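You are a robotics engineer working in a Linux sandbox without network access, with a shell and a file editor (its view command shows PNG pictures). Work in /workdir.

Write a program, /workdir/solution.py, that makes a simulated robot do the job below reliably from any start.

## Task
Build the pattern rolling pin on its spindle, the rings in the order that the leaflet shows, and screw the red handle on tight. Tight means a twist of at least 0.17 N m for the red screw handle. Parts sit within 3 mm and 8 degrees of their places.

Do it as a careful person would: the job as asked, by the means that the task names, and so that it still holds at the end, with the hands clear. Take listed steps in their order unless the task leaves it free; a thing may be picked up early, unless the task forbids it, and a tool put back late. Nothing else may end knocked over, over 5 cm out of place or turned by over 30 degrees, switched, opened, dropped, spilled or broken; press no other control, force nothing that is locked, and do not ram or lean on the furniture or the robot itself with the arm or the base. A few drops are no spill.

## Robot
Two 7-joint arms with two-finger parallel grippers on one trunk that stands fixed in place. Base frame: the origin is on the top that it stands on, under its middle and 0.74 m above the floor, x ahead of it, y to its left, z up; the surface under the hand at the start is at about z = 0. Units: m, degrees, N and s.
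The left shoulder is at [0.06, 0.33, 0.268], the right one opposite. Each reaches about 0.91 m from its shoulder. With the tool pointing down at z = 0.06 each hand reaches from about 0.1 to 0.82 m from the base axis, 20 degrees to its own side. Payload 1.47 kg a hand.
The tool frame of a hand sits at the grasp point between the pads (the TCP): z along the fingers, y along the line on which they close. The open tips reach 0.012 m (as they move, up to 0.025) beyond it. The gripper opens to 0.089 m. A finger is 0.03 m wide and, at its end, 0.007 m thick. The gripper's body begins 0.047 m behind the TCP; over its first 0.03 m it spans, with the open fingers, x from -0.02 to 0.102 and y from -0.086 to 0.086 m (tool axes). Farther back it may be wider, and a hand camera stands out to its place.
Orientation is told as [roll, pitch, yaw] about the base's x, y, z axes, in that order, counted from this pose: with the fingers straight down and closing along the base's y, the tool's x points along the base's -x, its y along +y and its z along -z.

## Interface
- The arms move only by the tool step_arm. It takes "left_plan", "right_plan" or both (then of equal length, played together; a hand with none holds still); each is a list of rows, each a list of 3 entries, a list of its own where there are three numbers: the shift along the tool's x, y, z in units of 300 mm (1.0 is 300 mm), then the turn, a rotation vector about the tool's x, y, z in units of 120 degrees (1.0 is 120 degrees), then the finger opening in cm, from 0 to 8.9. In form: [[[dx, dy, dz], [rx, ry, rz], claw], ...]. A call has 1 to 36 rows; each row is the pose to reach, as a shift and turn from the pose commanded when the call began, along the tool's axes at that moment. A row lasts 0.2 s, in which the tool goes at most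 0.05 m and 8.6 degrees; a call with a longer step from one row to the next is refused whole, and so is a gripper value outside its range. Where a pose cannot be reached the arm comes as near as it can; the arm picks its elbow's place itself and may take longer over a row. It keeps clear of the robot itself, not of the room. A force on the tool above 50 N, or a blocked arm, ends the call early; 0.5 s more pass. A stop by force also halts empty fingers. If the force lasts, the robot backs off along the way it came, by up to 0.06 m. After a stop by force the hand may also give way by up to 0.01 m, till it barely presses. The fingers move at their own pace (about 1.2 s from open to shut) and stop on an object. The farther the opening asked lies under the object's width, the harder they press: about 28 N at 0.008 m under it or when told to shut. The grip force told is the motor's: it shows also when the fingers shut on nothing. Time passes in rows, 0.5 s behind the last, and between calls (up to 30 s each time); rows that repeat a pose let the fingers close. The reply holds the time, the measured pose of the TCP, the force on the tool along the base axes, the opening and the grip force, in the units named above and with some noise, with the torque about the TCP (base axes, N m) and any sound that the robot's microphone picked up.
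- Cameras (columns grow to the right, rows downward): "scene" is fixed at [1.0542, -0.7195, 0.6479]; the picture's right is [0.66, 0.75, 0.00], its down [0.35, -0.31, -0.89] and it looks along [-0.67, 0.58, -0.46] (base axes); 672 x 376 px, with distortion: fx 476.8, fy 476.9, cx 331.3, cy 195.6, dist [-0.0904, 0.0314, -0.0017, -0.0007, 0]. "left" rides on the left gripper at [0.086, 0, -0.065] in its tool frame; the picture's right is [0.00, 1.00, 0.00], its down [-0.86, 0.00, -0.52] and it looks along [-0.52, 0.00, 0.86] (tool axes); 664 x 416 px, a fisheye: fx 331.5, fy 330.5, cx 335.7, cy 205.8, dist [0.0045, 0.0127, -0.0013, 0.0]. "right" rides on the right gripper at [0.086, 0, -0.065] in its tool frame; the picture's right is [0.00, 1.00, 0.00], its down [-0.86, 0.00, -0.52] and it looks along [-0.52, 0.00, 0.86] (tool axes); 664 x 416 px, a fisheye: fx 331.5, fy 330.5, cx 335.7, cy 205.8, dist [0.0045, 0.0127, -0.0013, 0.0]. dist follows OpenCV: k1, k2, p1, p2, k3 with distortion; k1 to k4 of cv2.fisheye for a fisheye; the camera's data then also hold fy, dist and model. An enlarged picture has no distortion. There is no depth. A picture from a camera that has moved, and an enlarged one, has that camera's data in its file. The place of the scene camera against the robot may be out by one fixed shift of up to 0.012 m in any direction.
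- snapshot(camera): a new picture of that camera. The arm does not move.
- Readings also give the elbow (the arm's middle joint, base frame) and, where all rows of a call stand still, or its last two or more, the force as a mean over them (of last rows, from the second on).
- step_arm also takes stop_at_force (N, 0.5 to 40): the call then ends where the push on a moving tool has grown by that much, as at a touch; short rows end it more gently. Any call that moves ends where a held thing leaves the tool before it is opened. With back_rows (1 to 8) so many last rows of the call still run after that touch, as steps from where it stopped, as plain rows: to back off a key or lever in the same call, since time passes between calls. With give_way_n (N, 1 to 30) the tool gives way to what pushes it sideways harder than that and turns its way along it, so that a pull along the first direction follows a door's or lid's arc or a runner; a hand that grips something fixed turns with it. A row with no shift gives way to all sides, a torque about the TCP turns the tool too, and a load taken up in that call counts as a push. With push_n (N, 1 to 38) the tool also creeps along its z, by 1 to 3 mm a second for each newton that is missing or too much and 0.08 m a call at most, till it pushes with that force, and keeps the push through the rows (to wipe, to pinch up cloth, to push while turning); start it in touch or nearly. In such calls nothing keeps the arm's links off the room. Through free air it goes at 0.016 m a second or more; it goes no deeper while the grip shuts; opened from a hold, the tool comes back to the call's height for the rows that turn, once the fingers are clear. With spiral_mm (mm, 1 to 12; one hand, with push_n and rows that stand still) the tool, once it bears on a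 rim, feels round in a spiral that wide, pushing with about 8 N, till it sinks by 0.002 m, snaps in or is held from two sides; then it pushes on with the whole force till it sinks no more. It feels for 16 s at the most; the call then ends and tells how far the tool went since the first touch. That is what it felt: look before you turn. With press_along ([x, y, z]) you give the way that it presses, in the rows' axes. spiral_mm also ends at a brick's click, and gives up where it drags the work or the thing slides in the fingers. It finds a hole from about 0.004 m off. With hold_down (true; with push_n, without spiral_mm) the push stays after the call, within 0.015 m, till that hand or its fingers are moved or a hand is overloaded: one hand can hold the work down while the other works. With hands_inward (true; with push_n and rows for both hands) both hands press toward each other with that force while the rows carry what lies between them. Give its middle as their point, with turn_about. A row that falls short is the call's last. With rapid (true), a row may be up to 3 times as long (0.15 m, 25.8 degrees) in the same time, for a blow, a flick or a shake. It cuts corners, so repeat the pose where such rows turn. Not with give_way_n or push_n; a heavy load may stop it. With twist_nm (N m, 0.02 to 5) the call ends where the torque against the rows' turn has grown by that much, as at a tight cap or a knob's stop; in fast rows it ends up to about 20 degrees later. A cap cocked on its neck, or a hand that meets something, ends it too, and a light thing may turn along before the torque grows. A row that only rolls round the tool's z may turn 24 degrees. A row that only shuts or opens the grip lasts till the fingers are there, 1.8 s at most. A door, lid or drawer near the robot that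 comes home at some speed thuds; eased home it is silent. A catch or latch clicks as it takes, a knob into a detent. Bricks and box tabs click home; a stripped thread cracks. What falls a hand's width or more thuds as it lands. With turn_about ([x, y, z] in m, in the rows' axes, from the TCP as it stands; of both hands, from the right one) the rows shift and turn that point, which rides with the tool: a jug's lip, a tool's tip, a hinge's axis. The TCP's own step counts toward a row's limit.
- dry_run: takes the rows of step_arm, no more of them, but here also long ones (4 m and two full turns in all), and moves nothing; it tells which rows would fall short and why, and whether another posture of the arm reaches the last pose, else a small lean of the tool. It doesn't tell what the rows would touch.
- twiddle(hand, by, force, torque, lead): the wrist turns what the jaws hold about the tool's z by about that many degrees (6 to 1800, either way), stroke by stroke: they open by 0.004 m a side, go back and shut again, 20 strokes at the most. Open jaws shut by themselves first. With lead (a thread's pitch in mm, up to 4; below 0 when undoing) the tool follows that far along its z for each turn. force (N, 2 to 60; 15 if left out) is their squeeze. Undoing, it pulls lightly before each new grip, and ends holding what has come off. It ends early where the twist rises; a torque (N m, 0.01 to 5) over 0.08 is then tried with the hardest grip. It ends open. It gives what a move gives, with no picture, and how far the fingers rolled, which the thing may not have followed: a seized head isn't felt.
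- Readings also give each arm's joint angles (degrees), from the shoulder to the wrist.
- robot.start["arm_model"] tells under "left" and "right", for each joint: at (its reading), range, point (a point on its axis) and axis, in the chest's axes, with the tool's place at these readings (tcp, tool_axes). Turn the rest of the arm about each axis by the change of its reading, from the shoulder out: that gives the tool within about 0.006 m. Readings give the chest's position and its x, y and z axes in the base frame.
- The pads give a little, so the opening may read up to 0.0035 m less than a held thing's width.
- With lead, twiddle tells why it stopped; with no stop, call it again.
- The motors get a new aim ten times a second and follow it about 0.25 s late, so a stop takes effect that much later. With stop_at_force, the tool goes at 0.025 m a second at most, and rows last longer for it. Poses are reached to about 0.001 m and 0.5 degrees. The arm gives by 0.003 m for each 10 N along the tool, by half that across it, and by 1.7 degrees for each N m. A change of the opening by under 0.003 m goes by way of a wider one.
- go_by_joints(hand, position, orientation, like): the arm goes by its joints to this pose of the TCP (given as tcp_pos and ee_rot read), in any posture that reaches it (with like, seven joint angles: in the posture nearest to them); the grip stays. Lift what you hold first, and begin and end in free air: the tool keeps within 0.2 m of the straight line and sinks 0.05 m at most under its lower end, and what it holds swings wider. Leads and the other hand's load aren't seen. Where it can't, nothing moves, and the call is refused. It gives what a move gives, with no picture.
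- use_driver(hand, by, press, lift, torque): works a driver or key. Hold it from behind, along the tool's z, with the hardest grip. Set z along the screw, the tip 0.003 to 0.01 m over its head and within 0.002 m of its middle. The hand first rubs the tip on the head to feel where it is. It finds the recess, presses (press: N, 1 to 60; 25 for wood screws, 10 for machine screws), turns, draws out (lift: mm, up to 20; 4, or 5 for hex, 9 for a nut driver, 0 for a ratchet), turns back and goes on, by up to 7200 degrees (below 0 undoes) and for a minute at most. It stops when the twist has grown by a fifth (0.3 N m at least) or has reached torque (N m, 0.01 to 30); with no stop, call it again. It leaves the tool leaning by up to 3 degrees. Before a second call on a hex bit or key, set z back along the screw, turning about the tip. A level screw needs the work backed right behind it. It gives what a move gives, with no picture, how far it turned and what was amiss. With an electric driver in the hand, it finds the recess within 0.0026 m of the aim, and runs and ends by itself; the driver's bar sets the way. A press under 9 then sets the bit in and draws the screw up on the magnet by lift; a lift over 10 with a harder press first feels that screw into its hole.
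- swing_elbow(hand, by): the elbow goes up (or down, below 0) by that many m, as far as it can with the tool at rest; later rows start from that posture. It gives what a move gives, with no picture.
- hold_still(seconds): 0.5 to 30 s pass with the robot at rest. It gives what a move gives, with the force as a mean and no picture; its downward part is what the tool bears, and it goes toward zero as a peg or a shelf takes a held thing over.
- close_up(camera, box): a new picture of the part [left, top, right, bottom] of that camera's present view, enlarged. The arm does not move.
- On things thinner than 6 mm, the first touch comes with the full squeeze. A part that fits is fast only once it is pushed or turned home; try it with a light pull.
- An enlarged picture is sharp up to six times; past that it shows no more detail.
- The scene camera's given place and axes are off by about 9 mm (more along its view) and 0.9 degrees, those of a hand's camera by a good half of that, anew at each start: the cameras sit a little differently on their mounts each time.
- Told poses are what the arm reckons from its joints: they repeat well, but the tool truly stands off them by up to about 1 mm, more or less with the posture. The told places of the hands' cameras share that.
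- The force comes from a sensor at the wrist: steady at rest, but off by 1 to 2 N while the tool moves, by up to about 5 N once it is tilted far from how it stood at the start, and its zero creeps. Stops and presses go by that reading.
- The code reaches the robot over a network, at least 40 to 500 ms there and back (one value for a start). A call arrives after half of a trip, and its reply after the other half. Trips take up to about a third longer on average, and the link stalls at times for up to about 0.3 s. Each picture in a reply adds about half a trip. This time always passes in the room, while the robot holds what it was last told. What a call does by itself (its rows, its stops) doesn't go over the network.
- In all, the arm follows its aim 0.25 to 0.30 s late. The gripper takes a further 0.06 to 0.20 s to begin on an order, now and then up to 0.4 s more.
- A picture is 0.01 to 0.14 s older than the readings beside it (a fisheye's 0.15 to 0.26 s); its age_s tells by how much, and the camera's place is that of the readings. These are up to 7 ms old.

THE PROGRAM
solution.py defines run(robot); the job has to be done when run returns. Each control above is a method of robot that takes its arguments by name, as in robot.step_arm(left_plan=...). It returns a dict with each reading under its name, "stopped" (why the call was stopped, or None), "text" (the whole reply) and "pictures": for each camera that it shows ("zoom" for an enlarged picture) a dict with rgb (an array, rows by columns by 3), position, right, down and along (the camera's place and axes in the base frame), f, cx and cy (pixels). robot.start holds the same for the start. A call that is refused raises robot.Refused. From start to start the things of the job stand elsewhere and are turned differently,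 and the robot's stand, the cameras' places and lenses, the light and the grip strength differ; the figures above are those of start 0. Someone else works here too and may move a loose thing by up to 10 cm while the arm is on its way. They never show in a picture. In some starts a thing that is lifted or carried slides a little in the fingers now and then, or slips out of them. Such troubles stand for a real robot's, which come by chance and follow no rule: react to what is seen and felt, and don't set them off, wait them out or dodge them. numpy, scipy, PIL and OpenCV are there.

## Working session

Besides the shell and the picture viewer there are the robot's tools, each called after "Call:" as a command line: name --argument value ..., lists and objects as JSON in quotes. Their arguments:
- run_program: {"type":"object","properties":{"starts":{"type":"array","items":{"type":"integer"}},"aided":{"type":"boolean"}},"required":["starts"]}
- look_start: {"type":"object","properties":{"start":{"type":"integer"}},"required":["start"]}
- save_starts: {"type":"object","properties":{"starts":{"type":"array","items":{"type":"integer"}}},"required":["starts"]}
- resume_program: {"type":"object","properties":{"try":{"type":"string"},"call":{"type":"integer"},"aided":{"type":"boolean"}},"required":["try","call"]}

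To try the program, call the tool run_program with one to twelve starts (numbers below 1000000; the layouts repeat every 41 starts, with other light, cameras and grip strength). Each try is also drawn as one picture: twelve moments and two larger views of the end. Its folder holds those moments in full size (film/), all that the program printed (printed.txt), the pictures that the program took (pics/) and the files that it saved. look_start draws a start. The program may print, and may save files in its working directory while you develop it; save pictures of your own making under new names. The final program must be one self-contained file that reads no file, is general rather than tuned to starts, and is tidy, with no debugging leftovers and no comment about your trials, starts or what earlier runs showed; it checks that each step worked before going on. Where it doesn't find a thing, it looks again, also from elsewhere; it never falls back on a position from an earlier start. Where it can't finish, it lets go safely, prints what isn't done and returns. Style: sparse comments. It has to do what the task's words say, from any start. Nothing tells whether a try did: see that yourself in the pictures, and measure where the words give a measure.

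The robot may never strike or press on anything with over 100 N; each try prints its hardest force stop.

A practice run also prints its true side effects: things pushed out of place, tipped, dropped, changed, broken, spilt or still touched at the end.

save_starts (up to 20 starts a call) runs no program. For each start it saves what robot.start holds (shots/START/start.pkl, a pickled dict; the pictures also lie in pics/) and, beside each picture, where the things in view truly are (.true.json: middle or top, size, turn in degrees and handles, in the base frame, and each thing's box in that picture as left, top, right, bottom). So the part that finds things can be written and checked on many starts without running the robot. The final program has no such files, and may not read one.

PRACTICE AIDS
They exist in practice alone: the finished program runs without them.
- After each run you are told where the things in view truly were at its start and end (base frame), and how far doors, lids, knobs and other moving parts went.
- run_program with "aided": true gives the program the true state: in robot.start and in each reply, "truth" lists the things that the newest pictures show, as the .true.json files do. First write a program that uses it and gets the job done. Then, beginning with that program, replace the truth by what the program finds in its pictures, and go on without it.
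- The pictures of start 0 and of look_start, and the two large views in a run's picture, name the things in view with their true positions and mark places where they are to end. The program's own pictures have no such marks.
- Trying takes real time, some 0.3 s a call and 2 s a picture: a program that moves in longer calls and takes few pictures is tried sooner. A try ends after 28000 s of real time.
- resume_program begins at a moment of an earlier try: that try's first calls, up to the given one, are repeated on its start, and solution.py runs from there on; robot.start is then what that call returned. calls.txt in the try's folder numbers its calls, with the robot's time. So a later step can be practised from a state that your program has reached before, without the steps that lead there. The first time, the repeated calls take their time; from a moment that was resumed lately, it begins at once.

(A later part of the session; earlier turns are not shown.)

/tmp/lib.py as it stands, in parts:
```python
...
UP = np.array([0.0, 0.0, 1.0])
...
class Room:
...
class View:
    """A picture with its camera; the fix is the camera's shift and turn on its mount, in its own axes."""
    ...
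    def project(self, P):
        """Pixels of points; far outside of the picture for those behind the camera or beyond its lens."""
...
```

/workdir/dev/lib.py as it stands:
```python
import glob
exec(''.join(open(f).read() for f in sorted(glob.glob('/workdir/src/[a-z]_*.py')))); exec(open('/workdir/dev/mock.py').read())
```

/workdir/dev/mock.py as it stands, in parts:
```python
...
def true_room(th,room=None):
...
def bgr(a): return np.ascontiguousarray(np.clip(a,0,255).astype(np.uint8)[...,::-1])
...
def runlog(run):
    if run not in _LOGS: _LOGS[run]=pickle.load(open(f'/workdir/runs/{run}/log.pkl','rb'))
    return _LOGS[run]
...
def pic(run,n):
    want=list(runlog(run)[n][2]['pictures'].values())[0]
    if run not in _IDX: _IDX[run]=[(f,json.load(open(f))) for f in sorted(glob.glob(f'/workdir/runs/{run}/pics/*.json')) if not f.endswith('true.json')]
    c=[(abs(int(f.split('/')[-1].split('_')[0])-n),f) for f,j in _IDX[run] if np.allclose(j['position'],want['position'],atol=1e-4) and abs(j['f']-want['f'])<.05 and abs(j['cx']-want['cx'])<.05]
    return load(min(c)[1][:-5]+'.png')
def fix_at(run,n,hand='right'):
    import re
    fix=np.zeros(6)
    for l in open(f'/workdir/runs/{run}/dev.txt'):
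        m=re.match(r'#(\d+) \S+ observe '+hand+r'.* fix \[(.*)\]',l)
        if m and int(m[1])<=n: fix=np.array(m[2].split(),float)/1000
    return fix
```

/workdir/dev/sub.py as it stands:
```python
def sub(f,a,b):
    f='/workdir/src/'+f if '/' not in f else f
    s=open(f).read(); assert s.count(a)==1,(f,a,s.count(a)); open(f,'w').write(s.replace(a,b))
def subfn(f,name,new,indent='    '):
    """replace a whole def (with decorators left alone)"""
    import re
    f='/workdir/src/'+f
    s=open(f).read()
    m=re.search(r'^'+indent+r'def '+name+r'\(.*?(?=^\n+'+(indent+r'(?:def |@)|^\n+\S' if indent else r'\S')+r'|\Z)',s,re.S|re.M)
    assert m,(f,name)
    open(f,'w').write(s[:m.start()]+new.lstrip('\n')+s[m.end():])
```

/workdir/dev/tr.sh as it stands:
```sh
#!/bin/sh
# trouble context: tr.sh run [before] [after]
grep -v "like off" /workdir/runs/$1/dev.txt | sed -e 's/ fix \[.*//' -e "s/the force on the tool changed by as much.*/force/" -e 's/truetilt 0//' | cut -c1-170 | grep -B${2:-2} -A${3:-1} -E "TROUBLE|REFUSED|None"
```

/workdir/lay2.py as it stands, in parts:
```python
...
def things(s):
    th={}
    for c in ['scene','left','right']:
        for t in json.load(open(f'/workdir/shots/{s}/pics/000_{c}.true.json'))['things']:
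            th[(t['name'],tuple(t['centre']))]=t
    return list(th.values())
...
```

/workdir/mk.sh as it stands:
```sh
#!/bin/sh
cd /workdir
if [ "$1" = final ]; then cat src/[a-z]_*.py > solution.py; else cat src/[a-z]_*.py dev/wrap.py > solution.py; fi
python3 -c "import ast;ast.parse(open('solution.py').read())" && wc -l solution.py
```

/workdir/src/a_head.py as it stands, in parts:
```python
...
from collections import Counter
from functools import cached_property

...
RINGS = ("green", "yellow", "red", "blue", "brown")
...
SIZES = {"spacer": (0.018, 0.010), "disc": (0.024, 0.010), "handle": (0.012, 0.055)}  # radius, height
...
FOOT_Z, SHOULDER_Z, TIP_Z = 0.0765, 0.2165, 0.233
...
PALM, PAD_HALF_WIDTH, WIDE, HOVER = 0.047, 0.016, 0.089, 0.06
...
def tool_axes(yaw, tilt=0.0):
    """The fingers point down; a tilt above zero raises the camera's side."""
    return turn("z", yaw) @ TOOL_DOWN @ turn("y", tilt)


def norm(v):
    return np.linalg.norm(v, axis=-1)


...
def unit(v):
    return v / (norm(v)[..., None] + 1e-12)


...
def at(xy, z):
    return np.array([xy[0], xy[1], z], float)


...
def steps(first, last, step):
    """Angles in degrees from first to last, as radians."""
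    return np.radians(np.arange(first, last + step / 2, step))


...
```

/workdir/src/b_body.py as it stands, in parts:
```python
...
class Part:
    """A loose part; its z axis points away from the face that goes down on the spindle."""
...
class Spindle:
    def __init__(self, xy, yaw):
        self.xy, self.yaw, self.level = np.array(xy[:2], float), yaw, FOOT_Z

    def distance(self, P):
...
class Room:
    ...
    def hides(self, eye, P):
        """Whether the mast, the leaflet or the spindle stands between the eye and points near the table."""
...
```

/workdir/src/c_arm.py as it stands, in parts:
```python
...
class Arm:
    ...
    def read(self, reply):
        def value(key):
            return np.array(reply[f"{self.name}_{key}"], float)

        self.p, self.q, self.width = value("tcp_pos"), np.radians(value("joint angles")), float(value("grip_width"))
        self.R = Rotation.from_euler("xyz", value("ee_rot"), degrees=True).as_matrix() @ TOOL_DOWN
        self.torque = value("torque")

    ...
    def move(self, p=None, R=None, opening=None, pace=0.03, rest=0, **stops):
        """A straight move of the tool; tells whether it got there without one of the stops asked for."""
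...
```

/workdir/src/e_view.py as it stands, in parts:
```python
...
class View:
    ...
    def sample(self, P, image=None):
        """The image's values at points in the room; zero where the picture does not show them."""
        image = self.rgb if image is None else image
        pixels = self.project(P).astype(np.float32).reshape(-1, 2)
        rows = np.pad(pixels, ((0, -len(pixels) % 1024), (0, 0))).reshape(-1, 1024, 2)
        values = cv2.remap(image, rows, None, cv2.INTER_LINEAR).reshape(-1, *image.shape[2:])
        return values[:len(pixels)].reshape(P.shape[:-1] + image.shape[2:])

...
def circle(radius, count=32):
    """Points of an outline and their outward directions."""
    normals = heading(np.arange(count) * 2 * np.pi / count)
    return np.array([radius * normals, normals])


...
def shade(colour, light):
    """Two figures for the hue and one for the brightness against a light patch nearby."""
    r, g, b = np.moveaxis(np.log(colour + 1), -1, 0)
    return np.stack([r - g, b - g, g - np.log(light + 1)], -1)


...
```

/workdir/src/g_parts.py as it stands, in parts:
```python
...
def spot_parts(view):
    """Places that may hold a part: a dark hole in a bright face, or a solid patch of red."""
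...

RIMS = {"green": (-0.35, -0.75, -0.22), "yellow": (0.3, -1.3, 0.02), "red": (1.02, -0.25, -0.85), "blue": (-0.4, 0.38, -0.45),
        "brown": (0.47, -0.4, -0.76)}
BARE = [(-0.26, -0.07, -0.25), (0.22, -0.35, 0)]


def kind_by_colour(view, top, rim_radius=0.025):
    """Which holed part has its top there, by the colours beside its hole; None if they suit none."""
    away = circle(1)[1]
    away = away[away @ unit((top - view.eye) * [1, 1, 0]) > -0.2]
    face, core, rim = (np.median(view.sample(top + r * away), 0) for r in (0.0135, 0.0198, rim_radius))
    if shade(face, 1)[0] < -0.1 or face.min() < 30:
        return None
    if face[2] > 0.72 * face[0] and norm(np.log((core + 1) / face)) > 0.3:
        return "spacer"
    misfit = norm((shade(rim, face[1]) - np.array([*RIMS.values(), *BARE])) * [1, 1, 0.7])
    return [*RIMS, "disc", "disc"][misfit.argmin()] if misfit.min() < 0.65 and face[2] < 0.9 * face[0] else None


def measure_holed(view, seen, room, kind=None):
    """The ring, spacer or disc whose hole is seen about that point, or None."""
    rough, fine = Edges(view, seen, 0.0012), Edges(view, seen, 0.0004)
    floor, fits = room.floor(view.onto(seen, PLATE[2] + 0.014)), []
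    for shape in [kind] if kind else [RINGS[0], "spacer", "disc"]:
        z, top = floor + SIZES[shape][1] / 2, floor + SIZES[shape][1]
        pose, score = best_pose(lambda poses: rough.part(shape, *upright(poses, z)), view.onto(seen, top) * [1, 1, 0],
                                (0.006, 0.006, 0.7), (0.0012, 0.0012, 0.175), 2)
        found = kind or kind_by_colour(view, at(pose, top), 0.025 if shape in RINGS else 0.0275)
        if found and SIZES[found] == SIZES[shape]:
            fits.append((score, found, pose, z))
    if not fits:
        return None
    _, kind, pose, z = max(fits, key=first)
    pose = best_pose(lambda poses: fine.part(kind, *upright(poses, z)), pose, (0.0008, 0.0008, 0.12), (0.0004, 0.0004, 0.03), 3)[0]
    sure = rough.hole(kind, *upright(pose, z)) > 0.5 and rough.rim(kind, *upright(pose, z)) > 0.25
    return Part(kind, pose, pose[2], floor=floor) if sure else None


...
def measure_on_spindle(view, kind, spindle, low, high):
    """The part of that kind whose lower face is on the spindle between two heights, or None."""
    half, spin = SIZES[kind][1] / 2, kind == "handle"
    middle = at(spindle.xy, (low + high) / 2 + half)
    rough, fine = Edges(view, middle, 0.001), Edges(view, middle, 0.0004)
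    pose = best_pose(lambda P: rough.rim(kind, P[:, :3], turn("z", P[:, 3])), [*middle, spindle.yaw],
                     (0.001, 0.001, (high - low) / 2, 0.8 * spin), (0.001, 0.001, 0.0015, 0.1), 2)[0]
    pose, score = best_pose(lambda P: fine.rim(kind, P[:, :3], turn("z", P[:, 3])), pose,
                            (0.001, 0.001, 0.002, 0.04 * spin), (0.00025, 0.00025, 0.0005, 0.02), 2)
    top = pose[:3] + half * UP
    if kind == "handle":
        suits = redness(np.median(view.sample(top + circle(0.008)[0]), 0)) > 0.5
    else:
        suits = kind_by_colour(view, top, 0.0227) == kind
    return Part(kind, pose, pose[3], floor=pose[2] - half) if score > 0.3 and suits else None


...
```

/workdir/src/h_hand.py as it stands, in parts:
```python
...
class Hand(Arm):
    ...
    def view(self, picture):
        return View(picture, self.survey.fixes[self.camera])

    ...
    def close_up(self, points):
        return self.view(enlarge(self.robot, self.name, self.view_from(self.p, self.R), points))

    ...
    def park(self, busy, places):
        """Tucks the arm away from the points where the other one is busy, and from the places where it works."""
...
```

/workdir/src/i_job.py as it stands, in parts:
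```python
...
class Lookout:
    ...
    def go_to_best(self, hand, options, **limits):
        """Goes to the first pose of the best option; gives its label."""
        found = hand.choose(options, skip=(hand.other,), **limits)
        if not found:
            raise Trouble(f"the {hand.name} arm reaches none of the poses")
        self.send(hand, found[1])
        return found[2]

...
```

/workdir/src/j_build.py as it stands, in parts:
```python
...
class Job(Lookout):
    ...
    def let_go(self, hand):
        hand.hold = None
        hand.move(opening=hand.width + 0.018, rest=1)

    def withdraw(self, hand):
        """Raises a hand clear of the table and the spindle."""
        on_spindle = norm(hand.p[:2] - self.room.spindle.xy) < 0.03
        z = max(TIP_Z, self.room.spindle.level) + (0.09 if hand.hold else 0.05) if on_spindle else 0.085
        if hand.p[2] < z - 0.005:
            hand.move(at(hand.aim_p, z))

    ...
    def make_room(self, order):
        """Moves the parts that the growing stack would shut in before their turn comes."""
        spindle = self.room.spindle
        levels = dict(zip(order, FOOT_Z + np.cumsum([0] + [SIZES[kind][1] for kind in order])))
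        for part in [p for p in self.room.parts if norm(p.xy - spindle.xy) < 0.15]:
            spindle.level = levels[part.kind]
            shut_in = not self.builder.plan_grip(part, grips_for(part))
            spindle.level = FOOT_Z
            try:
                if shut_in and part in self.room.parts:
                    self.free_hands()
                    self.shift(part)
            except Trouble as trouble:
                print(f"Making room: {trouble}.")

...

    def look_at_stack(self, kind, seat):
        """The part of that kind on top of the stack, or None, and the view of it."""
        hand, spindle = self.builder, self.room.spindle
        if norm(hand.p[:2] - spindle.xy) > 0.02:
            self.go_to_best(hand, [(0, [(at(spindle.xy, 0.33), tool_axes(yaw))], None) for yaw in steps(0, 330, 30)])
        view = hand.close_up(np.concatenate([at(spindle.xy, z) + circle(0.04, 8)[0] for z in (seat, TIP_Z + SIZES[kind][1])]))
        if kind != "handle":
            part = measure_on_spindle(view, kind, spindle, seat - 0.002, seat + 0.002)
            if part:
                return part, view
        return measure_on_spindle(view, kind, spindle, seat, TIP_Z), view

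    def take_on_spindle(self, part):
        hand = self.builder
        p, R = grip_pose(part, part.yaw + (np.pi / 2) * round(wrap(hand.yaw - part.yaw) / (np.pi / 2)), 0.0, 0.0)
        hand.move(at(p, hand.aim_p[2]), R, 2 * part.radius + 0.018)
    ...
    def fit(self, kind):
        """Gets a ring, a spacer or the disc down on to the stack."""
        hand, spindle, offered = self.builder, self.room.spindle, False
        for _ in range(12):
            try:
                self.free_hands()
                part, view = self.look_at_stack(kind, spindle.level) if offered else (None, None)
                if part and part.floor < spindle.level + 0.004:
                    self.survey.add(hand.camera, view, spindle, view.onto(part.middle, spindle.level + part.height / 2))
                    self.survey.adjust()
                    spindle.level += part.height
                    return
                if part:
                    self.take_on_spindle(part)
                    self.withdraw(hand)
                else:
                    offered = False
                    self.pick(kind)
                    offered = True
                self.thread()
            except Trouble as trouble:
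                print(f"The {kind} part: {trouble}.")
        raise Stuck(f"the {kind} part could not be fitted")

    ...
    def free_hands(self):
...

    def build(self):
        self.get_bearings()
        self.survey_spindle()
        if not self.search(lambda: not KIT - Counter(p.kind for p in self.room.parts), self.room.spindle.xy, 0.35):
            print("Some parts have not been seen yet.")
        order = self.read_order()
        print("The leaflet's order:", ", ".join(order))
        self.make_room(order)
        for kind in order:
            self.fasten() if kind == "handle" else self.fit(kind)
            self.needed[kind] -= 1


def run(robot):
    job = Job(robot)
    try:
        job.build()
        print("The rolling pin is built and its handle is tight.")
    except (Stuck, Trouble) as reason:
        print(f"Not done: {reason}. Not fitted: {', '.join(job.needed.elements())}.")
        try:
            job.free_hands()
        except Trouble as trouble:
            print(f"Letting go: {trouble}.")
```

View /workdir/pics/m.png

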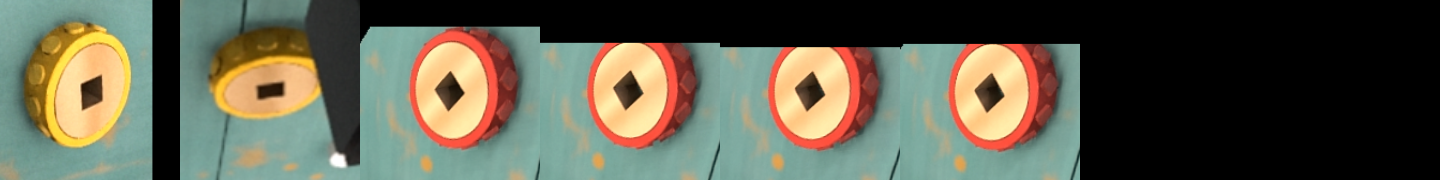

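```bash
cd /workdir && cat > /tmp/e.py <<'E'
exec(open('dev/sub.py').read())
subfn('g_parts.py','kind_by_colour','''
def kind_by_colour(view, top):
    """Which holed part has its top there, by the colours beside its hole; None if they suit none."""
    away = circle(1)[1]
    away = away[away @ unit((top - view.eye) * [1, 1, 0]) > -0.2]
    face, core, rim = (np.median(view.sample(top + r * away), 0) for r in (0.0135, 0.0198, 0.0229))
    if shade(face, 1)[0] < -0.1 or face.min() < 30:
        return None
    if face[2] > 0.72 * face[0] and norm(np.log((core + 1) / face)) > 0.3:
        return "spacer"
    misfit = norm((shade(rim, face[1]) - np.array(list(RIMS.values()))) * [1, 1, 0.7])
    return list(RIMS)[misfit.argmin()] if misfit.min() < 0.65 and face[2] < 0.9 * face[0] else None
''','')
sub('g_parts.py','''        "brown": (0.47, -0.4, -0.76)}
BARE = [(-0.26, -0.07, -0.25), (0.22, -0.35, 0)]
''','''        "brown": (0.47, -0.4, -0.76), "disc": (0.22, -0.35, 0)}
''')
sub('g_parts.py','kind_by_colour(view, at(pose, top), 0.025 if shape in RINGS else 0.0275)','kind_by_colour(view, at(pose, top))')
sub('g_parts.py','kind_by_colour(view, top, 0.0227)','kind_by_colour(view, top)')
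E
cp -r src /tmp/src_bak; python3 /tmp/e.py; time python3 /tmp/f2.py 012 013 014 015 016 017
```

```text
Counter({('snapshot', True): 113, ('close_up', True): 85}) [0.0014 0.0026 0.0041]
real	0m30.293s
user	0m29.942s
sys	0m0.744s
```

```bash
cd /workdir && cat > /tmp/f3.py <<'E'
exec(open('dev/lib.py').read())
from collections import defaultdict
S=defaultdict(list)
for run in sys.argv[1:]:
  for d in sorted(glob.glob(f'runs/{run}*')):
    run_=d[5:]
    if not glob.glob(d+'/log.pkl'): continue
    s=int(run_.split('start')[1])%41; L=runlog(run_); room=true_room(things(s)) if s<40 else Room(); room.spindle.level=.2
    for n,(name,kw,r) in L.items():
        if name not in('snapshot','close_up') or not r.get('truth') or kw['camera']!='right': continue
        v=View(pic(run_,n),fix_at(run_,9999))
        if name=='snapshot':
            pts=[pt for pt in spot_parts(v)[0] if not room.hides(v.eye,pt)]; last=(pts,v.eye)
            pts=[pt for pt in pts if norm(pt-v.eye)<.25]
        elif norm(last[1]-v.eye)<.001 and v.picture['f']>700: pts=[pt for pt in last[0] if norm(v.project(pt)/v.size-.5)<.08 and norm(pt-v.eye)<1.7*v.eye[2]]
        else: continue
        for pt in pts:
            p=measure_holed(v,pt,room)
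            if not p: continue
            top=p.middle+p.height/2*UP
            away = circle(1)[1]; away = away[away @ unit((top - v.eye) * [1, 1, 0]) > -0.2]
            face, core, rim = (np.median(v.sample(top + r * away), 0) for r in (0.0135, 0.0198, 0.0229))
            S[p.kind].append([*shade(rim,face[1]),face[2]/face[0],norm(np.log((core + 1) / face))])
for k,v in S.items():
    v=np.array(v);print(k,len(v),'mean',v.mean(0).round(2),'min',v.min(0).round(2),'max',v.max(0).round(2))
E
python3 /tmp/f3.py 012 013 014 015 016 017
```

```text
brown 20 mean [ 0.49 -0.43 -0.74  0.55  0.12] min [ 0.42 -0.5  -0.85  0.47  0.06] max [ 0.55 -0.38 -0.63  0.66  0.17]
red 23 mean [ 1.1  -0.26 -0.93  0.54  0.13] min [ 1.05 -0.31 -1.02  0.5   0.04] max [ 1.17 -0.21 -0.87  0.63  0.21]
blue 14 mean [-0.43  0.4  -0.45  0.55  0.09] min [-0.46  0.38 -0.5   0.51  0.01] max [-0.37  0.43 -0.37  0.61  0.14]
green 18 mean [-0.36 -0.79 -0.22  0.56  0.07] min [-0.4  -0.85 -0.33  0.51  0.02] max [-0.27 -0.73 -0.    0.66  0.2 ]
yellow 17 mean [ 0.28 -1.42  0.05  0.57  0.06] min [-0.   -1.69 -0.03  0.52  0.  ] max [ 0.39 -0.89  0.13  0.85  0.11]
spacer 77 mean [-0.27 -0.06 -0.65  0.91  1.42] min [-0.33 -0.14 -5.63  0.82  0.47] max [ 0.    0.   -0.12  1.03  9.75]
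disc 18 mean [ 0.19 -0.32 -0.03  0.59  0.08] min [ 0.01 -0.36 -0.1   0.49  0.01] max [ 0.29 -0.25  0.01  0.78  0.13]
```

```bash
cd /workdir && cat > /tmp/e.py <<'E'
exec(open('dev/sub.py').read())
sub('g_parts.py','''RIMS = {"green": (-0.35, -0.75, -0.22), "yellow": (0.3, -1.3, 0.02), "red": (1.02, -0.25, -0.85), "blue": (-0.4, 0.38, -0.45),
        "brown": (0.47, -0.4, -0.76), "disc": (0.22, -0.35, 0)}''','''RIMS = {"green": (-0.35, -0.78, -0.22), "yellow": (0.28, -1.3, 0.04), "red": (1.08, -0.25, -0.9), "blue": (-0.42, 0.4, -0.45),
        "brown": (0.48, -0.42, -0.75), "disc": (0.2, -0.33, -0.03)}''')
sub('b_body.py','''        self.xy, self.yaw, self.level = np.array(xy[:2], float), yaw, FOOT_Z
''','''        self.xy, self.yaw, self.level, self.stack = np.array(xy[:2], float), yaw, FOOT_Z, []
''')
subfn('j_build.py','look_at_stack','''
    def look_at_stack(self, kind, seat):
        """The part of that kind on top of the stack, or None if the former top still shows; and the view of it."""
        hand, spindle = self.builder, self.room.spindle
        shaft = np.concatenate([at(spindle.xy, z) + circle(0.04, 8)[0] for z in (seat - 0.01, TIP_Z + SIZES[kind][1])])
        for again in range(3):
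            if again or norm(hand.p[:2] - spindle.xy) > 0.02:
                self.go_to_best(hand, [(0, [(at(spindle.xy, 0.33), tool_axes(hand.yaw + yaw))], None) for yaw in steps(50, 310, 20)])
            view = hand.close_up(shaft)
            spans = [(seat - 0.002, seat + 0.002), (seat, TIP_Z)][kind == "handle":]
            part = next(filter(None, (measure_on_spindle(view, kind, spindle, *span) for span in spans)), None)
            if part or any(measure_on_spindle(view, top.kind, spindle, top.floor - 0.002, top.floor + 0.002) for top in spindle.stack[-1:]):
                return part, view
        return None, view
''')
sub('j_build.py','''                    spindle.level += part.height
''','''                    spindle.stack.append(Part(kind, spindle.xy, floor=spindle.level))
                    spindle.level += part.height
''')
sub('j_build.py','''    def build(self):''','''    def stand_clear(self):
        """Leaves the hands empty and away from the work; what cannot be set down elsewhere is lowered where it is."""
        for _ in range(3):
            try:
                self.free_hands()
                if self.room.spindle:
                    self.builder.park(at(self.room.spindle.xy, 0) + np.linspace(0, 0.3, 7)[:, None] * UP, [self.room.spindle.xy])
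                return
            except Trouble as trouble:
                print(f"Standing clear: {trouble}.")
        for hand in self.hands:
            with suppress(Trouble):
                if hand.hold:
                    hand.move(at(hand.p, 0), pace=0.02, stop_at_force=4)
                    self.let_go(hand)
                    hand.move(hand.aim_p + HOVER * UP)

    def build(self):''')
sub('j_build.py','''        try:
            job.free_hands()
        except Trouble as trouble:
            print(f"Letting go: {trouble}.")
''','''    job.stand_clear()
''')
sub('a_head.py','from functools import cached_property','from contextlib import suppress\nfrom functools import cached_property')
sub('j_build.py','''        on_spindle = norm(hand.p[:2] - self.room.spindle.xy) < 0.03
        z = max(TIP_Z, self.room.spindle.level) + (0.09 if hand.hold else 0.05) if on_spindle else 0.085
''','''        spindle = self.room.spindle
        on_spindle = spindle and norm(hand.p[:2] - spindle.xy) < 0.03
        z = max(TIP_Z, spindle.level) + (0.09 if hand.hold else 0.05) if on_spindle else 0.085
''')
E
python3 /tmp/e.py; ./mk.sh
```

```text
1696 solution.py
```

Call:
run_program --starts '[10,20,23,24,38,1]' --aided true

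```text
start 10: the program ran to its end; ended at 734 s after 445 calls; force stops 0; side effects: none; picture: runs/018_start10/film.png
truly, at the start (base frame, m): green leaf ring middle [0.425, 0.079, 0.009], turned -100.0 degrees; white spacer middle [0.391, 0.347, 0.005], turned -55.0 degrees; yellow dot ring middle [0.407, 0.229, 0.009], turned -167.0 degrees; white spacer middle [0.011, 0.09, 0.005], turned 26.0 degrees; red diamond ring middle [0.109, 0.184, 0.009], turned 74.0 degrees; white spacer middle [0.284, 0.32, 0.005], turned 30.0 degrees; blue stripe ring middle [0.284, 0.405, 0.009], turned -133.0 degrees; white spacer middle [0.239, 0.043, 0.005], turned 103.0 degrees; brown cross ring middle [0.224, -0.107, 0.009], turned -133.0 degrees; wooden end disc middle [0.103, 0.097, 0.005], turned 116.0 degrees; red screw handle middle [0.45, 0.0, 0.028], turned -57.0 degrees; pin leaflet middle [0.605, -0.053, 0.133], turned -83.0 degrees; square spindle middle [0.23, 0.2, 0.123], turned -90.0 degrees
truly, at the end (base frame, m): green leaf ring middle [0.23, 0.2, 0.086], turned -89.0 degrees; white spacer middle [0.23, 0.2, 0.156], turned -90.0 degrees; yellow dot ring middle [0.23, 0.2, 0.114], turned 179.0 degrees; white spacer middle [0.23, 0.2, 0.184], turned -91.0 degrees; red diamond ring middle [0.23, 0.2, 0.142], turned 90.0 degrees; blue stripe ring middle [0.23, 0.2, 0.17], turned 0.0 degrees; brown cross ring middle [0.23, 0.2, 0.198], turned -90.0 degrees; wooden end disc middle [0.23, 0.2, 0.212], turned 88.0 degrees; red screw handle middle [0.23, 0.2, 0.244], turned -30.0 degrees
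The leaflet's order: green, spacer, yellow, spacer, red, spacer, blue, spacer, brown, disc, handle
The green part: the fingers did not get it.
The spacer part: the right arm falls short.
The handle: its hole does not find the tip.
The rolling pin is built and its handle is tight.

start 20: the program ran to its end; ended at 854 s after 386 calls; force stops 0; side effects: none; picture: runs/018_start20/film.png
truly, at the start (base frame, m): green leaf ring middle [0.427, 0.187, 0.009], turned -34.0 degrees; white spacer middle [0.171, 0.51, 0.005], turned -83.0 degrees; yellow dot ring middle [0.25, -0.097, 0.009], turned 36.0 degrees; white spacer middle [0.334, 0.154, 0.005], turned -91.0 degrees; red diamond ring middle [0.382, -0.006, 0.009], turned -147.0 degrees; white spacer middle [0.32, 0.359, 0.005], turned -94.0 degrees; blue stripe ring middle [0.315, 0.455, 0.009], turned 40.0 degrees; white spacer middle [0.136, 0.081, 0.005], turned -136.0 degrees; brown cross ring middle [0.397, 0.3, 0.009], turned 22.0 degrees; wooden end disc middle [0.191, 0.323, 0.005], turned -142.0 degrees; red screw handle middle [0.105, -0.053, 0.028], turned 47.0 degrees; pin leaflet middle [0.625, 0.048, 0.133], turned -101.0 degrees; square spindle middle [0.23, 0.2, 0.123], turned -90.0 degrees
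truly, at the end (base frame, m): green leaf ring middle [0.23, 0.2, 0.086], turned 0.0 degrees; yellow dot ring middle [0.23, 0.2, 0.114], turned 90.0 degrees; white spacer middle [0.23, 0.2, 0.128], turned -90.0 degrees; red diamond ring middle [0.23, 0.2, 0.142], turned 178.0 degrees; blue stripe ring middle [0.23, 0.2, 0.17], turned -90.0 degrees; white spacer middle [0.23, 0.2, 0.1], turned -180.0 degrees; brown cross ring middle [0.23, 0.201, 0.198], turned 0.0 degrees; wooden end disc middle [0.23, 0.201, 0.212], turned 179.0 degrees; red screw handle middle [0.23, 0.2, 0.244], turned 62.0 degrees
The leaflet's order: green, spacer, yellow, spacer, red, spacer, blue, spacer, brown, disc, handle
The rolling pin is built and its handle is tight.

start 23: the program ran to its end; ended at 579 s after 275 calls; force stops 0; side effects: none; picture: runs/018_start23/film.png
truly, at the start (base frame, m): green leaf ring middle [0.457, 0.225, 0.009], turned 40.0 degrees; white spacer middle [0.442, 0.086, 0.005], turned 144.0 degrees; yellow dot ring middle [0.326, -0.06, 0.009], turned -172.0 degrees; white spacer middle [0.292, -0.18, 0.005], turned 25.0 degrees; red diamond ring middle [0.228, 0.172, 0.009], turned -5.0 degrees; white spacer middle [0.242, -0.111, 0.005], turned -3.0 degrees; blue stripe ring middle [0.151, -0.051, 0.009], turned 128.0 degrees; white spacer middle [0.171, -0.242, 0.005], turned -163.0 degrees; brown cross ring middle [0.347, 0.039, 0.009], turned -124.0 degrees; wooden end disc middle [0.357, -0.268, 0.005], turned 121.0 degrees; red screw handle middle [0.237, -0.27, 0.028], turned -13.0 degrees; pin leaflet middle [0.565, -0.281, 0.133], turned -95.0 degrees; square spindle middle [0.23, 0.05, 0.123], turned -90.0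 degrees
truly, at the end (base frame, m): green leaf ring middle [0.23, 0.05, 0.086], turned 90.0 degrees; white spacer middle [0.23, 0.05, 0.128], turned 180.0 degrees; yellow dot ring middle [0.23, 0.05, 0.114], turned 180.0 degrees; white spacer middle [0.23, 0.05, 0.1], turned 90.0 degrees; red diamond ring middle [0.23, 0.05, 0.142], turned -1.0 degrees; white spacer middle [0.23, 0.05, 0.156], turned -1.0 degrees; blue stripe ring middle [0.23, 0.05, 0.17], turned 89.0 degrees; white spacer middle [0.23, 0.05, 0.184], turned -3.0 degrees; brown cross ring middle [0.23, 0.05, 0.198], turned -92.0 degrees; wooden end disc middle [0.23, 0.05, 0.212], turned -179.0 degrees; red screw handle middle [0.23, 0.05, 0.244], turned 148.0 degrees
The leaflet's order: green, spacer, yellow, spacer, red, spacer, blue, spacer, brown, disc, handle
The spacer part: the fingers did not get it.
The rolling pin is built and its handle is tight.

start 24: the program ran to its end; ended at 343 s after 275 calls; force stops 0; side effects: none; picture: runs/018_start24/film.png
truly, at the start (base frame, m): green leaf ring middle [0.072, 0.169, 0.009], turned 98.0 degrees; white spacer middle [0.193, 0.189, 0.005], turned 75.0 degrees; yellow dot ring middle [0.175, -0.252, 0.009], turned -172.0 degrees; white spacer middle [0.275, -0.096, 0.005], turned 90.0 degrees; red diamond ring middle [0.132, 0.057, 0.009], turned -37.0 degrees; white spacer middle [0.173, 0.379, 0.005], turned -139.0 degrees; blue stripe ring middle [0.291, 0.177, 0.009], turned 43.0 degrees; white spacer middle [0.387, -0.095, 0.005], turned -157.0 degrees; brown cross ring middle [0.324, -0.182, 0.009], turned -48.0 degrees; wooden end disc middle [0.324, 0.055, 0.005], turned -147.0 degrees; red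 screw handle middle [0.119, -0.092, 0.028], turned -28.0 degrees; square spindle middle [0.23, 0.05, 0.123], turned -90.0 degrees; pin leaflet middle [0.593, -0.226, 0.133], turned -89.0 degrees
truly, at the end (base frame, m): green leaf ring middle [0.23, 0.05, 0.086], turned 90.0 degrees; white spacer middle [0.193, 0.189, 0.005], turned 75.0 degrees; yellow dot ring middle [0.23, 0.05, 0.114], turned 0.0 degrees; white spacer middle [0.23, 0.05, 0.1], turned 90.0 degrees; red diamond ring middle [0.132, 0.057, 0.009], turned -37.0 degrees; white spacer middle [0.173, 0.379, 0.005], turned -139.0 degrees; blue stripe ring middle [0.291, 0.177, 0.009], turned 43.0 degrees; white spacer middle [0.23, 0.05, 0.128], turned -90.0 degrees; brown cross ring middle [0.324, -0.182, 0.009], turned -48.0 degrees; wooden end disc middle [0.324, 0.055, 0.005], turned -147.0 degrees; red screw handle middle [0.119, -0.092, 0.028], turned -28.0 degrees
The leaflet's order: green, spacer, yellow, spacer, red, spacer, blue, spacer, brown, disc, handle
The red part: it is no longer where it was.
The red part: it is no longer where it was.
The red part: it is no longer where it was.
The red part: it is no longer where it was.
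The red part: it is no longer where it was.
The red part: it is no longer where it was.
The red part: it is no longer where it was.
The red part: it is no longer where it was.
The red part: it is no longer where it was.
The red part: it is no longer where it was.
The red part: it is no longer where it was.
The red part: it is no longer where it was.
Not done: the red part could not be fitted. Not fitted: red, blue, brown, spacer, spacer, disc, handle.

start 38: the program ran to its end; ended at 260 s after 219 calls; force stops 0; side effects: none; picture: runs/018_start38/film.png
truly, at the start (base frame, m): green leaf ring middle [0.207, 0.198, 0.009], turned 93.0 degrees; white spacer middle [0.312, 0.19, 0.005], turned 81.0 degrees; yellow dot ring middle [0.163, -0.103, 0.009], turned -137.0 degrees; white spacer middle [0.406, 0.141, 0.005], turned -88.0 degrees; red diamond ring middle [0.046, -0.17, 0.009], turned 12.0 degrees; white spacer middle [0.057, 0.106, 0.005], turned -90.0 degrees; blue stripe ring middle [0.32, -0.124, 0.009], turned -61.0 degrees; white spacer middle [0.092, -0.008, 0.005], turned -94.0 degrees; brown cross ring middle [0.2, -0.229, 0.009], turned 57.0 degrees; wooden end disc middle [0.291, -0.015, 0.005], turned 63.0 degrees; red screw handle middle [0.358, -0.214, 0.028], turned -86.0 degrees; pin leaflet middle [0.579, -0.14, 0.133], turned -98.0 degrees; square spindle middle [0.18, 0.05, 0.123], turned -90.0 degrees
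truly, at the end (base frame, m): green leaf ring middle [0.18, 0.05, 0.086], turned 90.0 degrees; white spacer middle [0.312, 0.19, 0.005], turned 81.0 degrees; yellow dot ring middle [0.163, -0.103, 0.009], turned -137.0 degrees; white spacer middle [0.406, 0.141, 0.005], turned -88.0 degrees; red diamond ring middle [0.046, -0.17, 0.009], turned 12.0 degrees; white spacer middle [0.057, 0.106, 0.005], turned -90.0 degrees; blue stripe ring middle [0.32, -0.124, 0.009], turned -61.0 degrees; white spacer middle [0.18, 0.05, 0.1], turned -89.0 degrees; brown cross ring middle [0.2, -0.229, 0.009], turned 57.0 degrees; wooden end disc middle [0.291, -0.015, 0.005], turned 63.0 degrees; red screw handle middle [0.358, -0.214, 0.028], turned -86.0 degrees; pin leaflet middle [0.579, -0.14, 0.133], turned -98.0 degrees
The leaflet's order: green, spacer, yellow, spacer, red, spacer, blue, spacer, brown, disc, handle
The yellow part: it is no longer where it was.
The yellow part: it is no longer where it was.
The yellow part: it is no longer where it was.
The yellow part: it is no longer where it was.
The yellow part: it is no longer where it was.
The yellow part: it is no longer where it was.
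The yellow part: it is no longer where it was.
The yellow part: it is no longer where it was.
The yellow part: it is no longer where it was.
The yellow part: it is no longer where it was.
The yellow part: it is no longer where it was.
The yellow part: it is no longer where it was.
Not done: the yellow part could not be fitted. Not fitted: yellow, red, blue, brown, spacer, spacer, spacer, disc, handle.

start 1: the program ran to its end; ended at 600 s after 342 calls; force stops 0; side effects: none; picture: runs/018_start1/film.png
truly, at the start (base frame, m): green leaf ring middle [0.413, -0.168, 0.009], turned 37.0 degrees; white spacer middle [0.331, -0.227, 0.005], turned -48.0 degrees; yellow dot ring middle [0.51, -0.199, 0.009], turned 80.0 degrees; white spacer middle [0.827, -0.153, 0.005], turned 83.0 degrees; red diamond ring middle [0.748, -0.078, 0.009], turned 162.0 degrees; white spacer middle [0.502, 0.135, 0.005], turned -45.0 degrees; blue stripe ring middle [0.213, 0.09, 0.009], turned 17.0 degrees; white spacer middle [0.429, 0.066, 0.005], turned -178.0 degrees; brown cross ring middle [0.336, 0.11, 0.009], turned 77.0 degrees; wooden end disc middle [0.265, -0.05, 0.005], turned 133.0 degrees; red screw handle middle [0.628, -0.255, 0.028], turned -114.0 degrees; square spindle middle [0.5, -0.07, 0.123], turned 0.0 degrees
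truly, at the end (base frame, m): green leaf ring middle [0.5, -0.07, 0.086], turned 90.0 degrees; white spacer middle [0.5, -0.07, 0.1], turned 0.0 degrees; yellow dot ring middle [0.5, -0.07, 0.114], turned 90.0 degrees; red diamond ring middle [0.5, -0.07, 0.142], turned 180.0 degrees; white spacer middle [0.5, -0.07, 0.156], turned -91.0 degrees; blue stripe ring middle [0.5, -0.07, 0.17], turned -1.0 degrees; white spacer middle [0.501, -0.07, 0.128], turned 180.0 degrees; brown cross ring middle [0.5, -0.07, 0.198], turned -3.0 degrees; wooden end disc middle [0.5, -0.07, 0.212], turned 86.0 degrees; red screw handle middle [0.5, -0.07, 0.244], turned -123.0 degrees
The leaflet's order: green, spacer, yellow, spacer, red, spacer, blue, spacer, brown, disc, handle
The green part: it is no longer where it was.
The yellow part: it slipped out of the fingers.
The yellow part: the right arm falls short.
The disc part: it slipped out of the fingers.
The rolling pin is built and its handle is tight.
```

```bash
cd /workdir; dev/tr.sh 018_start24 4 1 | head -24; echo; dev/tr.sh 018_start38 4 1 | head -16; echo; dev/tr.sh 018_start10 4 2; echo; dev/tr.sh 018_start23 3 2; echo;  dev/tr.sh 018_start1 3 2
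```

```text
#89 118s    step_arm {'head pan, tilt': [17.3, 67.6]}
#90 119s    step_arm {'head pan, tilt': [17.3, 67.6]}
#91 120s    go_by_joints {'head pan, tilt': [17.3, 67.6]}
#92 122s    go_by_joints {'head pan, tilt': [17.3, 67.6]}
#92 122s REFUSED go_by_joints it found no way there; nothing moved [ 73. -24. -15. 141.  80.  10. -11.]
#93 124s    go_by_joints {'head pan, tilt': [17.3, 67.6]}
--
#127 174s    go_by_joints {'head pan, tilt': [17.3, 67.6]}
#128 174s    step_arm {'head pan, tilt': [17.3, 67.6]}
#129 176s    step_arm {'head pan, tilt': [17.3, 67.6]}
#130 176s observe right [0.13 0.05 0.08] seen 3 known 7 worst 3.5 spacer
#130 176s grasp TROUBLE it is no longer where it was
#131 178s    go_by_joints {'head pan, tilt': [17.3, 67.6]}
--
#139 187s    go_by_joints {'head pan, tilt': [17.3, 67.6]}
#140 188s    step_arm {'head pan, tilt': [17.3, 67.6]}
#141 189s    step_arm {'head pan, tilt': [17.3, 67.6]}
#142 189s observe right [0.13 0.06 0.08] seen 3 known 7 worst 3.4 blue
#142 189s grasp TROUBLE it is no longer where it was
#143 191s    go_by_joints {'head pan, tilt': [17.3, 67.6]}
--
#151 200s    go_by_joints {'head pan, tilt': [17.3, 67.6]}
#152 201s    step_arm {'head pan, tilt': [17.3, 67.6]}
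#153 202s    step_arm {'head pan, tilt': [17.3, 67.6]}

#88 116s lowered to 0.1644 level 0.0945 [0.1805 0.051 ]
#91 119s stack spacer ('0.0950', 'err [1.5 0.9 0. ] yaw -1.0 ')
#91 119s GRASP right yellow [ 0.1638 -0.1017] cost 1.0 [356.   0.] 0.0 [  65.  -30.    1.  171.    1.   39. -111.]
#96 124s observe right [ 0.16 -0.1   0.08] seen 1 known 9 worst 1.4 brown
#96 124s grasp TROUBLE it is no longer where it was
#102 130s observe right [ 0.26 -0.    0.46] seen 9 known 9 worst 1.8 yellow
#102 130s GRASP right yellow [ 0.1645 -0.1021] cost 1.1 [353.   0.] 0.0 [  65.  -30.    1.  171.    0.   39. -108.]
#107 136s observe right [ 0.16 -0.1   0.08] seen 1 known 9 worst 1.3 brown
#107 136s grasp TROUBLE it is no longer where it was
#112 141s observe right [ 0.26 -0.    0.46] seen 9 known 9 worst 2.1 yellow
#112 141s GRASP right yellow [ 0.1647 -0.1018] cost 1.1 [362.   0.] 0.0 [  65.  -30.    0.  171.    0.   39. -117.]
#118 148s observe right [ 0.17 -0.1   0.08] seen 1 known 9 worst 1.3 brown
#118 148s grasp TROUBLE it is no longer where it was
#124 154s observe right [ 0.26 -0.    0.46] seen 9 known 9 worst 2.2 yellow
#124 154s GRASP right yellow [ 0.1648 -0.1017] cost 1.1 [354.   0.] 0.0 [  66.  -30.   -1.  171.   -1.   39. -108.]
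#129 160s observe right [ 0.16 -0.1   0.08] seen 1 known 9 worst 1.3 brown

#37 31s spindle [0.2296 0.2017] 90.5 right (array([1.    , 0.0016, 0.    ]), np.float64(0.7842184200387208))
#50 44s order ['green', 'spacer', 'yellow', 'spacer', 'red', 'spacer', 'blue', 'spacer', 'brown', 'disc', 'handle']
#50 44s GRASP right green [0.4257 0.0818] cost 1.4 [339.   0.] 0.0 [  50.   25.   -1.  108.    1.   46. -111.]
#57 54s observe right [0.43 0.08 0.08] seen 2 known 11 worst 2.3 yellow
#60 61s grasp TROUBLE the fingers did not get it
#67 67s observe right [ 0.34 -0.1   0.46] seen 7 known 11 worst 2.7 spacer
#67 67s GRASP right green [0.3565 0.1428] cost 0.9 [25.  0.] 0.0 [  58.   27.    0.  106.   -0.   47. -147.]
--
#212 278s stack spacer ('0.1502', 'err [-0.2  0.2 -0.8] yaw 0.5 ')
#212 278s GRASP left blue [0.2833 0.4069] cost 1.5 [306.   0.] 0.0 [-18. -34.  -1. 174.  -1.  41. 108.]
#216 285s park right [ 98. -26.  46. 100.   1. 120.  32.]
#222 292s observe left [0.28 0.41 0.08] seen 1 known 5 worst 2.1 blue
#228 302s REFUSED go_by_joints it found no way there; nothing moved [ 33. -32. -30. 161. 116. -28.  86.]
#234 311s    step_arm {'stopped': "stopped in row 7 (left hand): force
#236 313s set down [0.23 0.35]
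--
#265 356s GRASP right spacer [0.0112 0.0917] cost 2.6 [35. 15.] 0.0 [  89.   10.    2.  129.   16.   51. -135.]
#269 361s park left [ 77. -27.  45.  70.   2. 120.  76.]
#274 368s observe right [0.01 0.09 0.09] seen 1 known 4 worst 1.7 spacer
#276 370s    step_arm {'right hand out of reach, approached as far as the arm can': "row 3 (row 3: the arm would meet the robot's body; short by 0.003 m and 0.0 degrees)"
#276 370s grasp TROUBLE the right arm falls short
#277 371s GRASP right spacer [0.0107 0.0917] cost 2.5 [54. 30.] 0.0 [  71.   23.   19.  113.   10.   71. -150.]
#282 377s observe right [0.01 0.09 0.09] seen 1 known 4 worst 1.8 spacer
--
#316 424s stack spacer ('0.1778', 'err [-0.  -0.5 -0.2] yaw 0.5 ')
#316 424s GRASP right brown [ 0.2238 -0.1053] cost 0.8 [285.   0.] 0.0 [ 53. -23.   1. 166.   0.  37. -51.]
#320 431s park left [ 41. -25.  -1.  70.  -1.  90.  74.]
#325 436s observe right [ 0.22 -0.11  0.08] seen 1 known 3 worst 1.6 brown
#329 443s REFUSED go_by_joints it found no way there; nothing moved [ 71. -60.  22.  48.  -2. 114.  68.]
#333 454s park left [ 77. -26.  46.  70.   2. 120.  73.]
#338 459s hold brown moved [-0.3  0.3  3.3] [-0.  -1.4  1.7] err [0.4 1.1 0.8] yaw -0.3 truetilt 1
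--
#394 522s hold handle moved [ 0.2 -0.3  0. ] [-0. -0. -0.] err [-0.5  1.2  0.6] yaw 1.3 
#396 524s    step_arm {'stopped': "stopped in row 3 (right hand): force
#398 525s hold handle moved [-0.5  0.3 -0. ] [ 0. -0. -0.] err [-0.3  1.6  0.3] yaw 1.3 
#400 528s    step_arm {'stopped': "stopped in row 2 (right hand): force
#401 528s lower_on_tip TROUBLE its hole does not find the tip
#406 537s    step_arm {'stopped': "stopped in row 7 (right hand): force
#408 539s set down [0.36 0.19]
#412 543s stack handle None
#412 543s GRASP right handle [0.36 0.19] cost 1.0 [310.   0.] 0.0 [ 58.  32.   2.  93.  -2.  55. -69.]
#417 548s observe right [0.36 0.19 0.11] seen 1 known 1 worst 1.2 handle

#53 73s stack green ('0.0760', 'err [-0.1  0.  -1. ] yaw 0.1 ')
#53 73s GRASP right spacer [ 0.241 -0.11 ] cost 0.8 [341.   0.] 0.0 [  49.  -21.    2.  165.    1.   37. -111.]
#58 82s observe right [ 0.24 -0.11  0.09] seen 3 known 10 worst 1.6 spacer
#61 89s grasp TROUBLE the fingers did not get it
#63 92s GRASP right spacer [ 0.2914 -0.1789] cost 0.7 [304.   0.] 0.0 [ 34. -24.  -1. 166.  -1.  37. -90.]
#69 99s observe right [ 0.29 -0.18  0.09] seen 4 known 9 worst 1.3 spacer
--
#175 277s stack blue ('0.1605', 'err [-0.2  0.9 -0.5] yaw -0.9 ')
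#175 277s GRASP right spacer [ 0.1702 -0.2411] cost 3.8 [175.   0.] 0.0 [ 90. -27. -36. 165. 155. -40. -99.]
#183 289s observe right [ 0.17 -0.24  0.09] seen 2 known 4 worst 1.1 spacer
#189 301s REFUSED go_by_joints it found no way there; nothing moved [ 81. -24. -19. 141.  78.   9. -94.]
#195 308s hold spacer moved [0.5 0.  1. ] [-0.  -0.  -0.9] err [-0.1  0.7 -0.7] yaw 2.1 
#197 315s lowered to 0.1778 level 0.1785 [0.2295 0.0507]
--
#237 376s stack disc ('0.2055', 'err [-0.1  0.8 -0.5] yaw -2.9 ')
#237 376s GRASP right handle [ 0.2366 -0.2696] cost 3.3 [155.   0.] 0.0 [ 86. -27. -51. 156. 151. -46. -96.]
#245 388s observe right [ 0.24 -0.27  0.11] seen 1 known 1 worst 0.8 handle
#251 400s REFUSED go_by_joints it found no way there; nothing moved [  75.  -24.  -23.  134.   75.    9. -107.]
#257 409s hold handle moved [ 1.2  0.2 -0.3] [0.  0.8 0. ] err [-1.   0.8  0.7] yaw 1.1 truetilt 1
#259 413s    step_arm {'stopped': "stopped in row 4 (right hand): force

#41 42s order ['green', 'spacer', 'yellow', 'spacer', 'red', 'spacer', 'blue', 'spacer', 'brown', 'disc', 'handle']
#41 42s GRASP right green [ 0.4122 -0.1689] cost 0.7 [96.  0.] 0.0 [  8.  -1.  16. 145.   0.  36. 108.]
#47 50s observe right [ 0.41 -0.17  0.08] seen 3 known 9 worst 294.2 disc
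#47 50s grasp TROUBLE it is no longer where it was
#54 55s observe right [ 0.42 -0.1   0.46] seen 8 known 10 worst 233.3 disc
#58 60s observe right [ 0.42 -0.2   0.46] seen 8 known 11 worst 3.4 spacer
--
#97 118s GRASP right yellow [ 0.5099 -0.1974] cost 0.5 [229.   0.] 0.0 [ 20.  12.  -3. 128.   1.  40. -33.]
#102 125s observe right [ 0.51 -0.2   0.08] seen 1 known 9 worst 1.2 yellow
#107 133s    go_by_joints {'stopped': 'stopped (right hand): the held thing left the tool; the commanded pose is now the measured one', 'stopped (right hand)': 'the held 
#107 133s offer TROUBLE it slipped out of the fingers
#107 133s thread TROUBLE it slipped out of the fingers
#112 138s stack yellow None
#116 142s observe right [ 0.5  -0.2   0.46] seen 8 known 9 worst 2.8 spacer
#116 142s GRASP right yellow [ 0.5247 -0.2125] cost 0.6 [203.   0.] 0.0 [ 15.  14.  -1. 125.   0.  41.  -9.]
--
#272 361s GRASP right disc [ 0.2651 -0.0491] cost 0.3 [312.   0.] 0.0 [ 54.  -8.  -0. 153.  -0.  35. -78.]
#277 366s observe right [ 0.26 -0.05  0.08] seen 1 known 2 worst 0.7 disc
#282 374s    go_by_joints {'stopped': 'stopped (right hand): the held thing left the tool; the commanded pose is now the measured one', 'stopped (right hand)': 'the held 
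#282 374s offer TROUBLE it slipped out of the fingers
#282 374s thread TROUBLE it slipped out of the fingers
#287 379s stack disc None
#291 383s observe right [ 0.42 -0.    0.46] seen 2 known 2 worst 1.7 disc
#291 383s GRASP right disc [ 0.2674 -0.0491] cost 0.4 [-33.   0.] 0.0 [ 55.  -8.  -1. 153.  -0.  35. -93.]
```

```bash
cd /workdir && cat > /tmp/v.py <<'E'
exec(open('dev/lib.py').read())
out=[]
for a in sys.argv[1:]:
    run,n=a.split(':');n=int(n)
    v=View(pic(run,n),fix_at(run,n)); out.append(cv2.resize(bgr(v.picture['rgb']),(664,416)))
while len(out)%2: out.append(out[0]*0)
cv2.imwrite('pics/m.png',np.vstack([np.hstack(out[i:i+2]) for i in range(0,len(out),2)]))
E
python3 /tmp/v.py 018_start38:96 018_start24:130 018_start1:47 018_start10:57; python3 /tmp/f2.py 018 | tail -45; cp pics/m.png pics/m2.png;  python3 /tmp/v.py 018_start38:96 018_start24:130 018_start1:47 018_start10:57
```

```text
Counter({('snapshot', True): 119, ('close_up', True): 86}) [0.0014 0.0028 0.0051]
```

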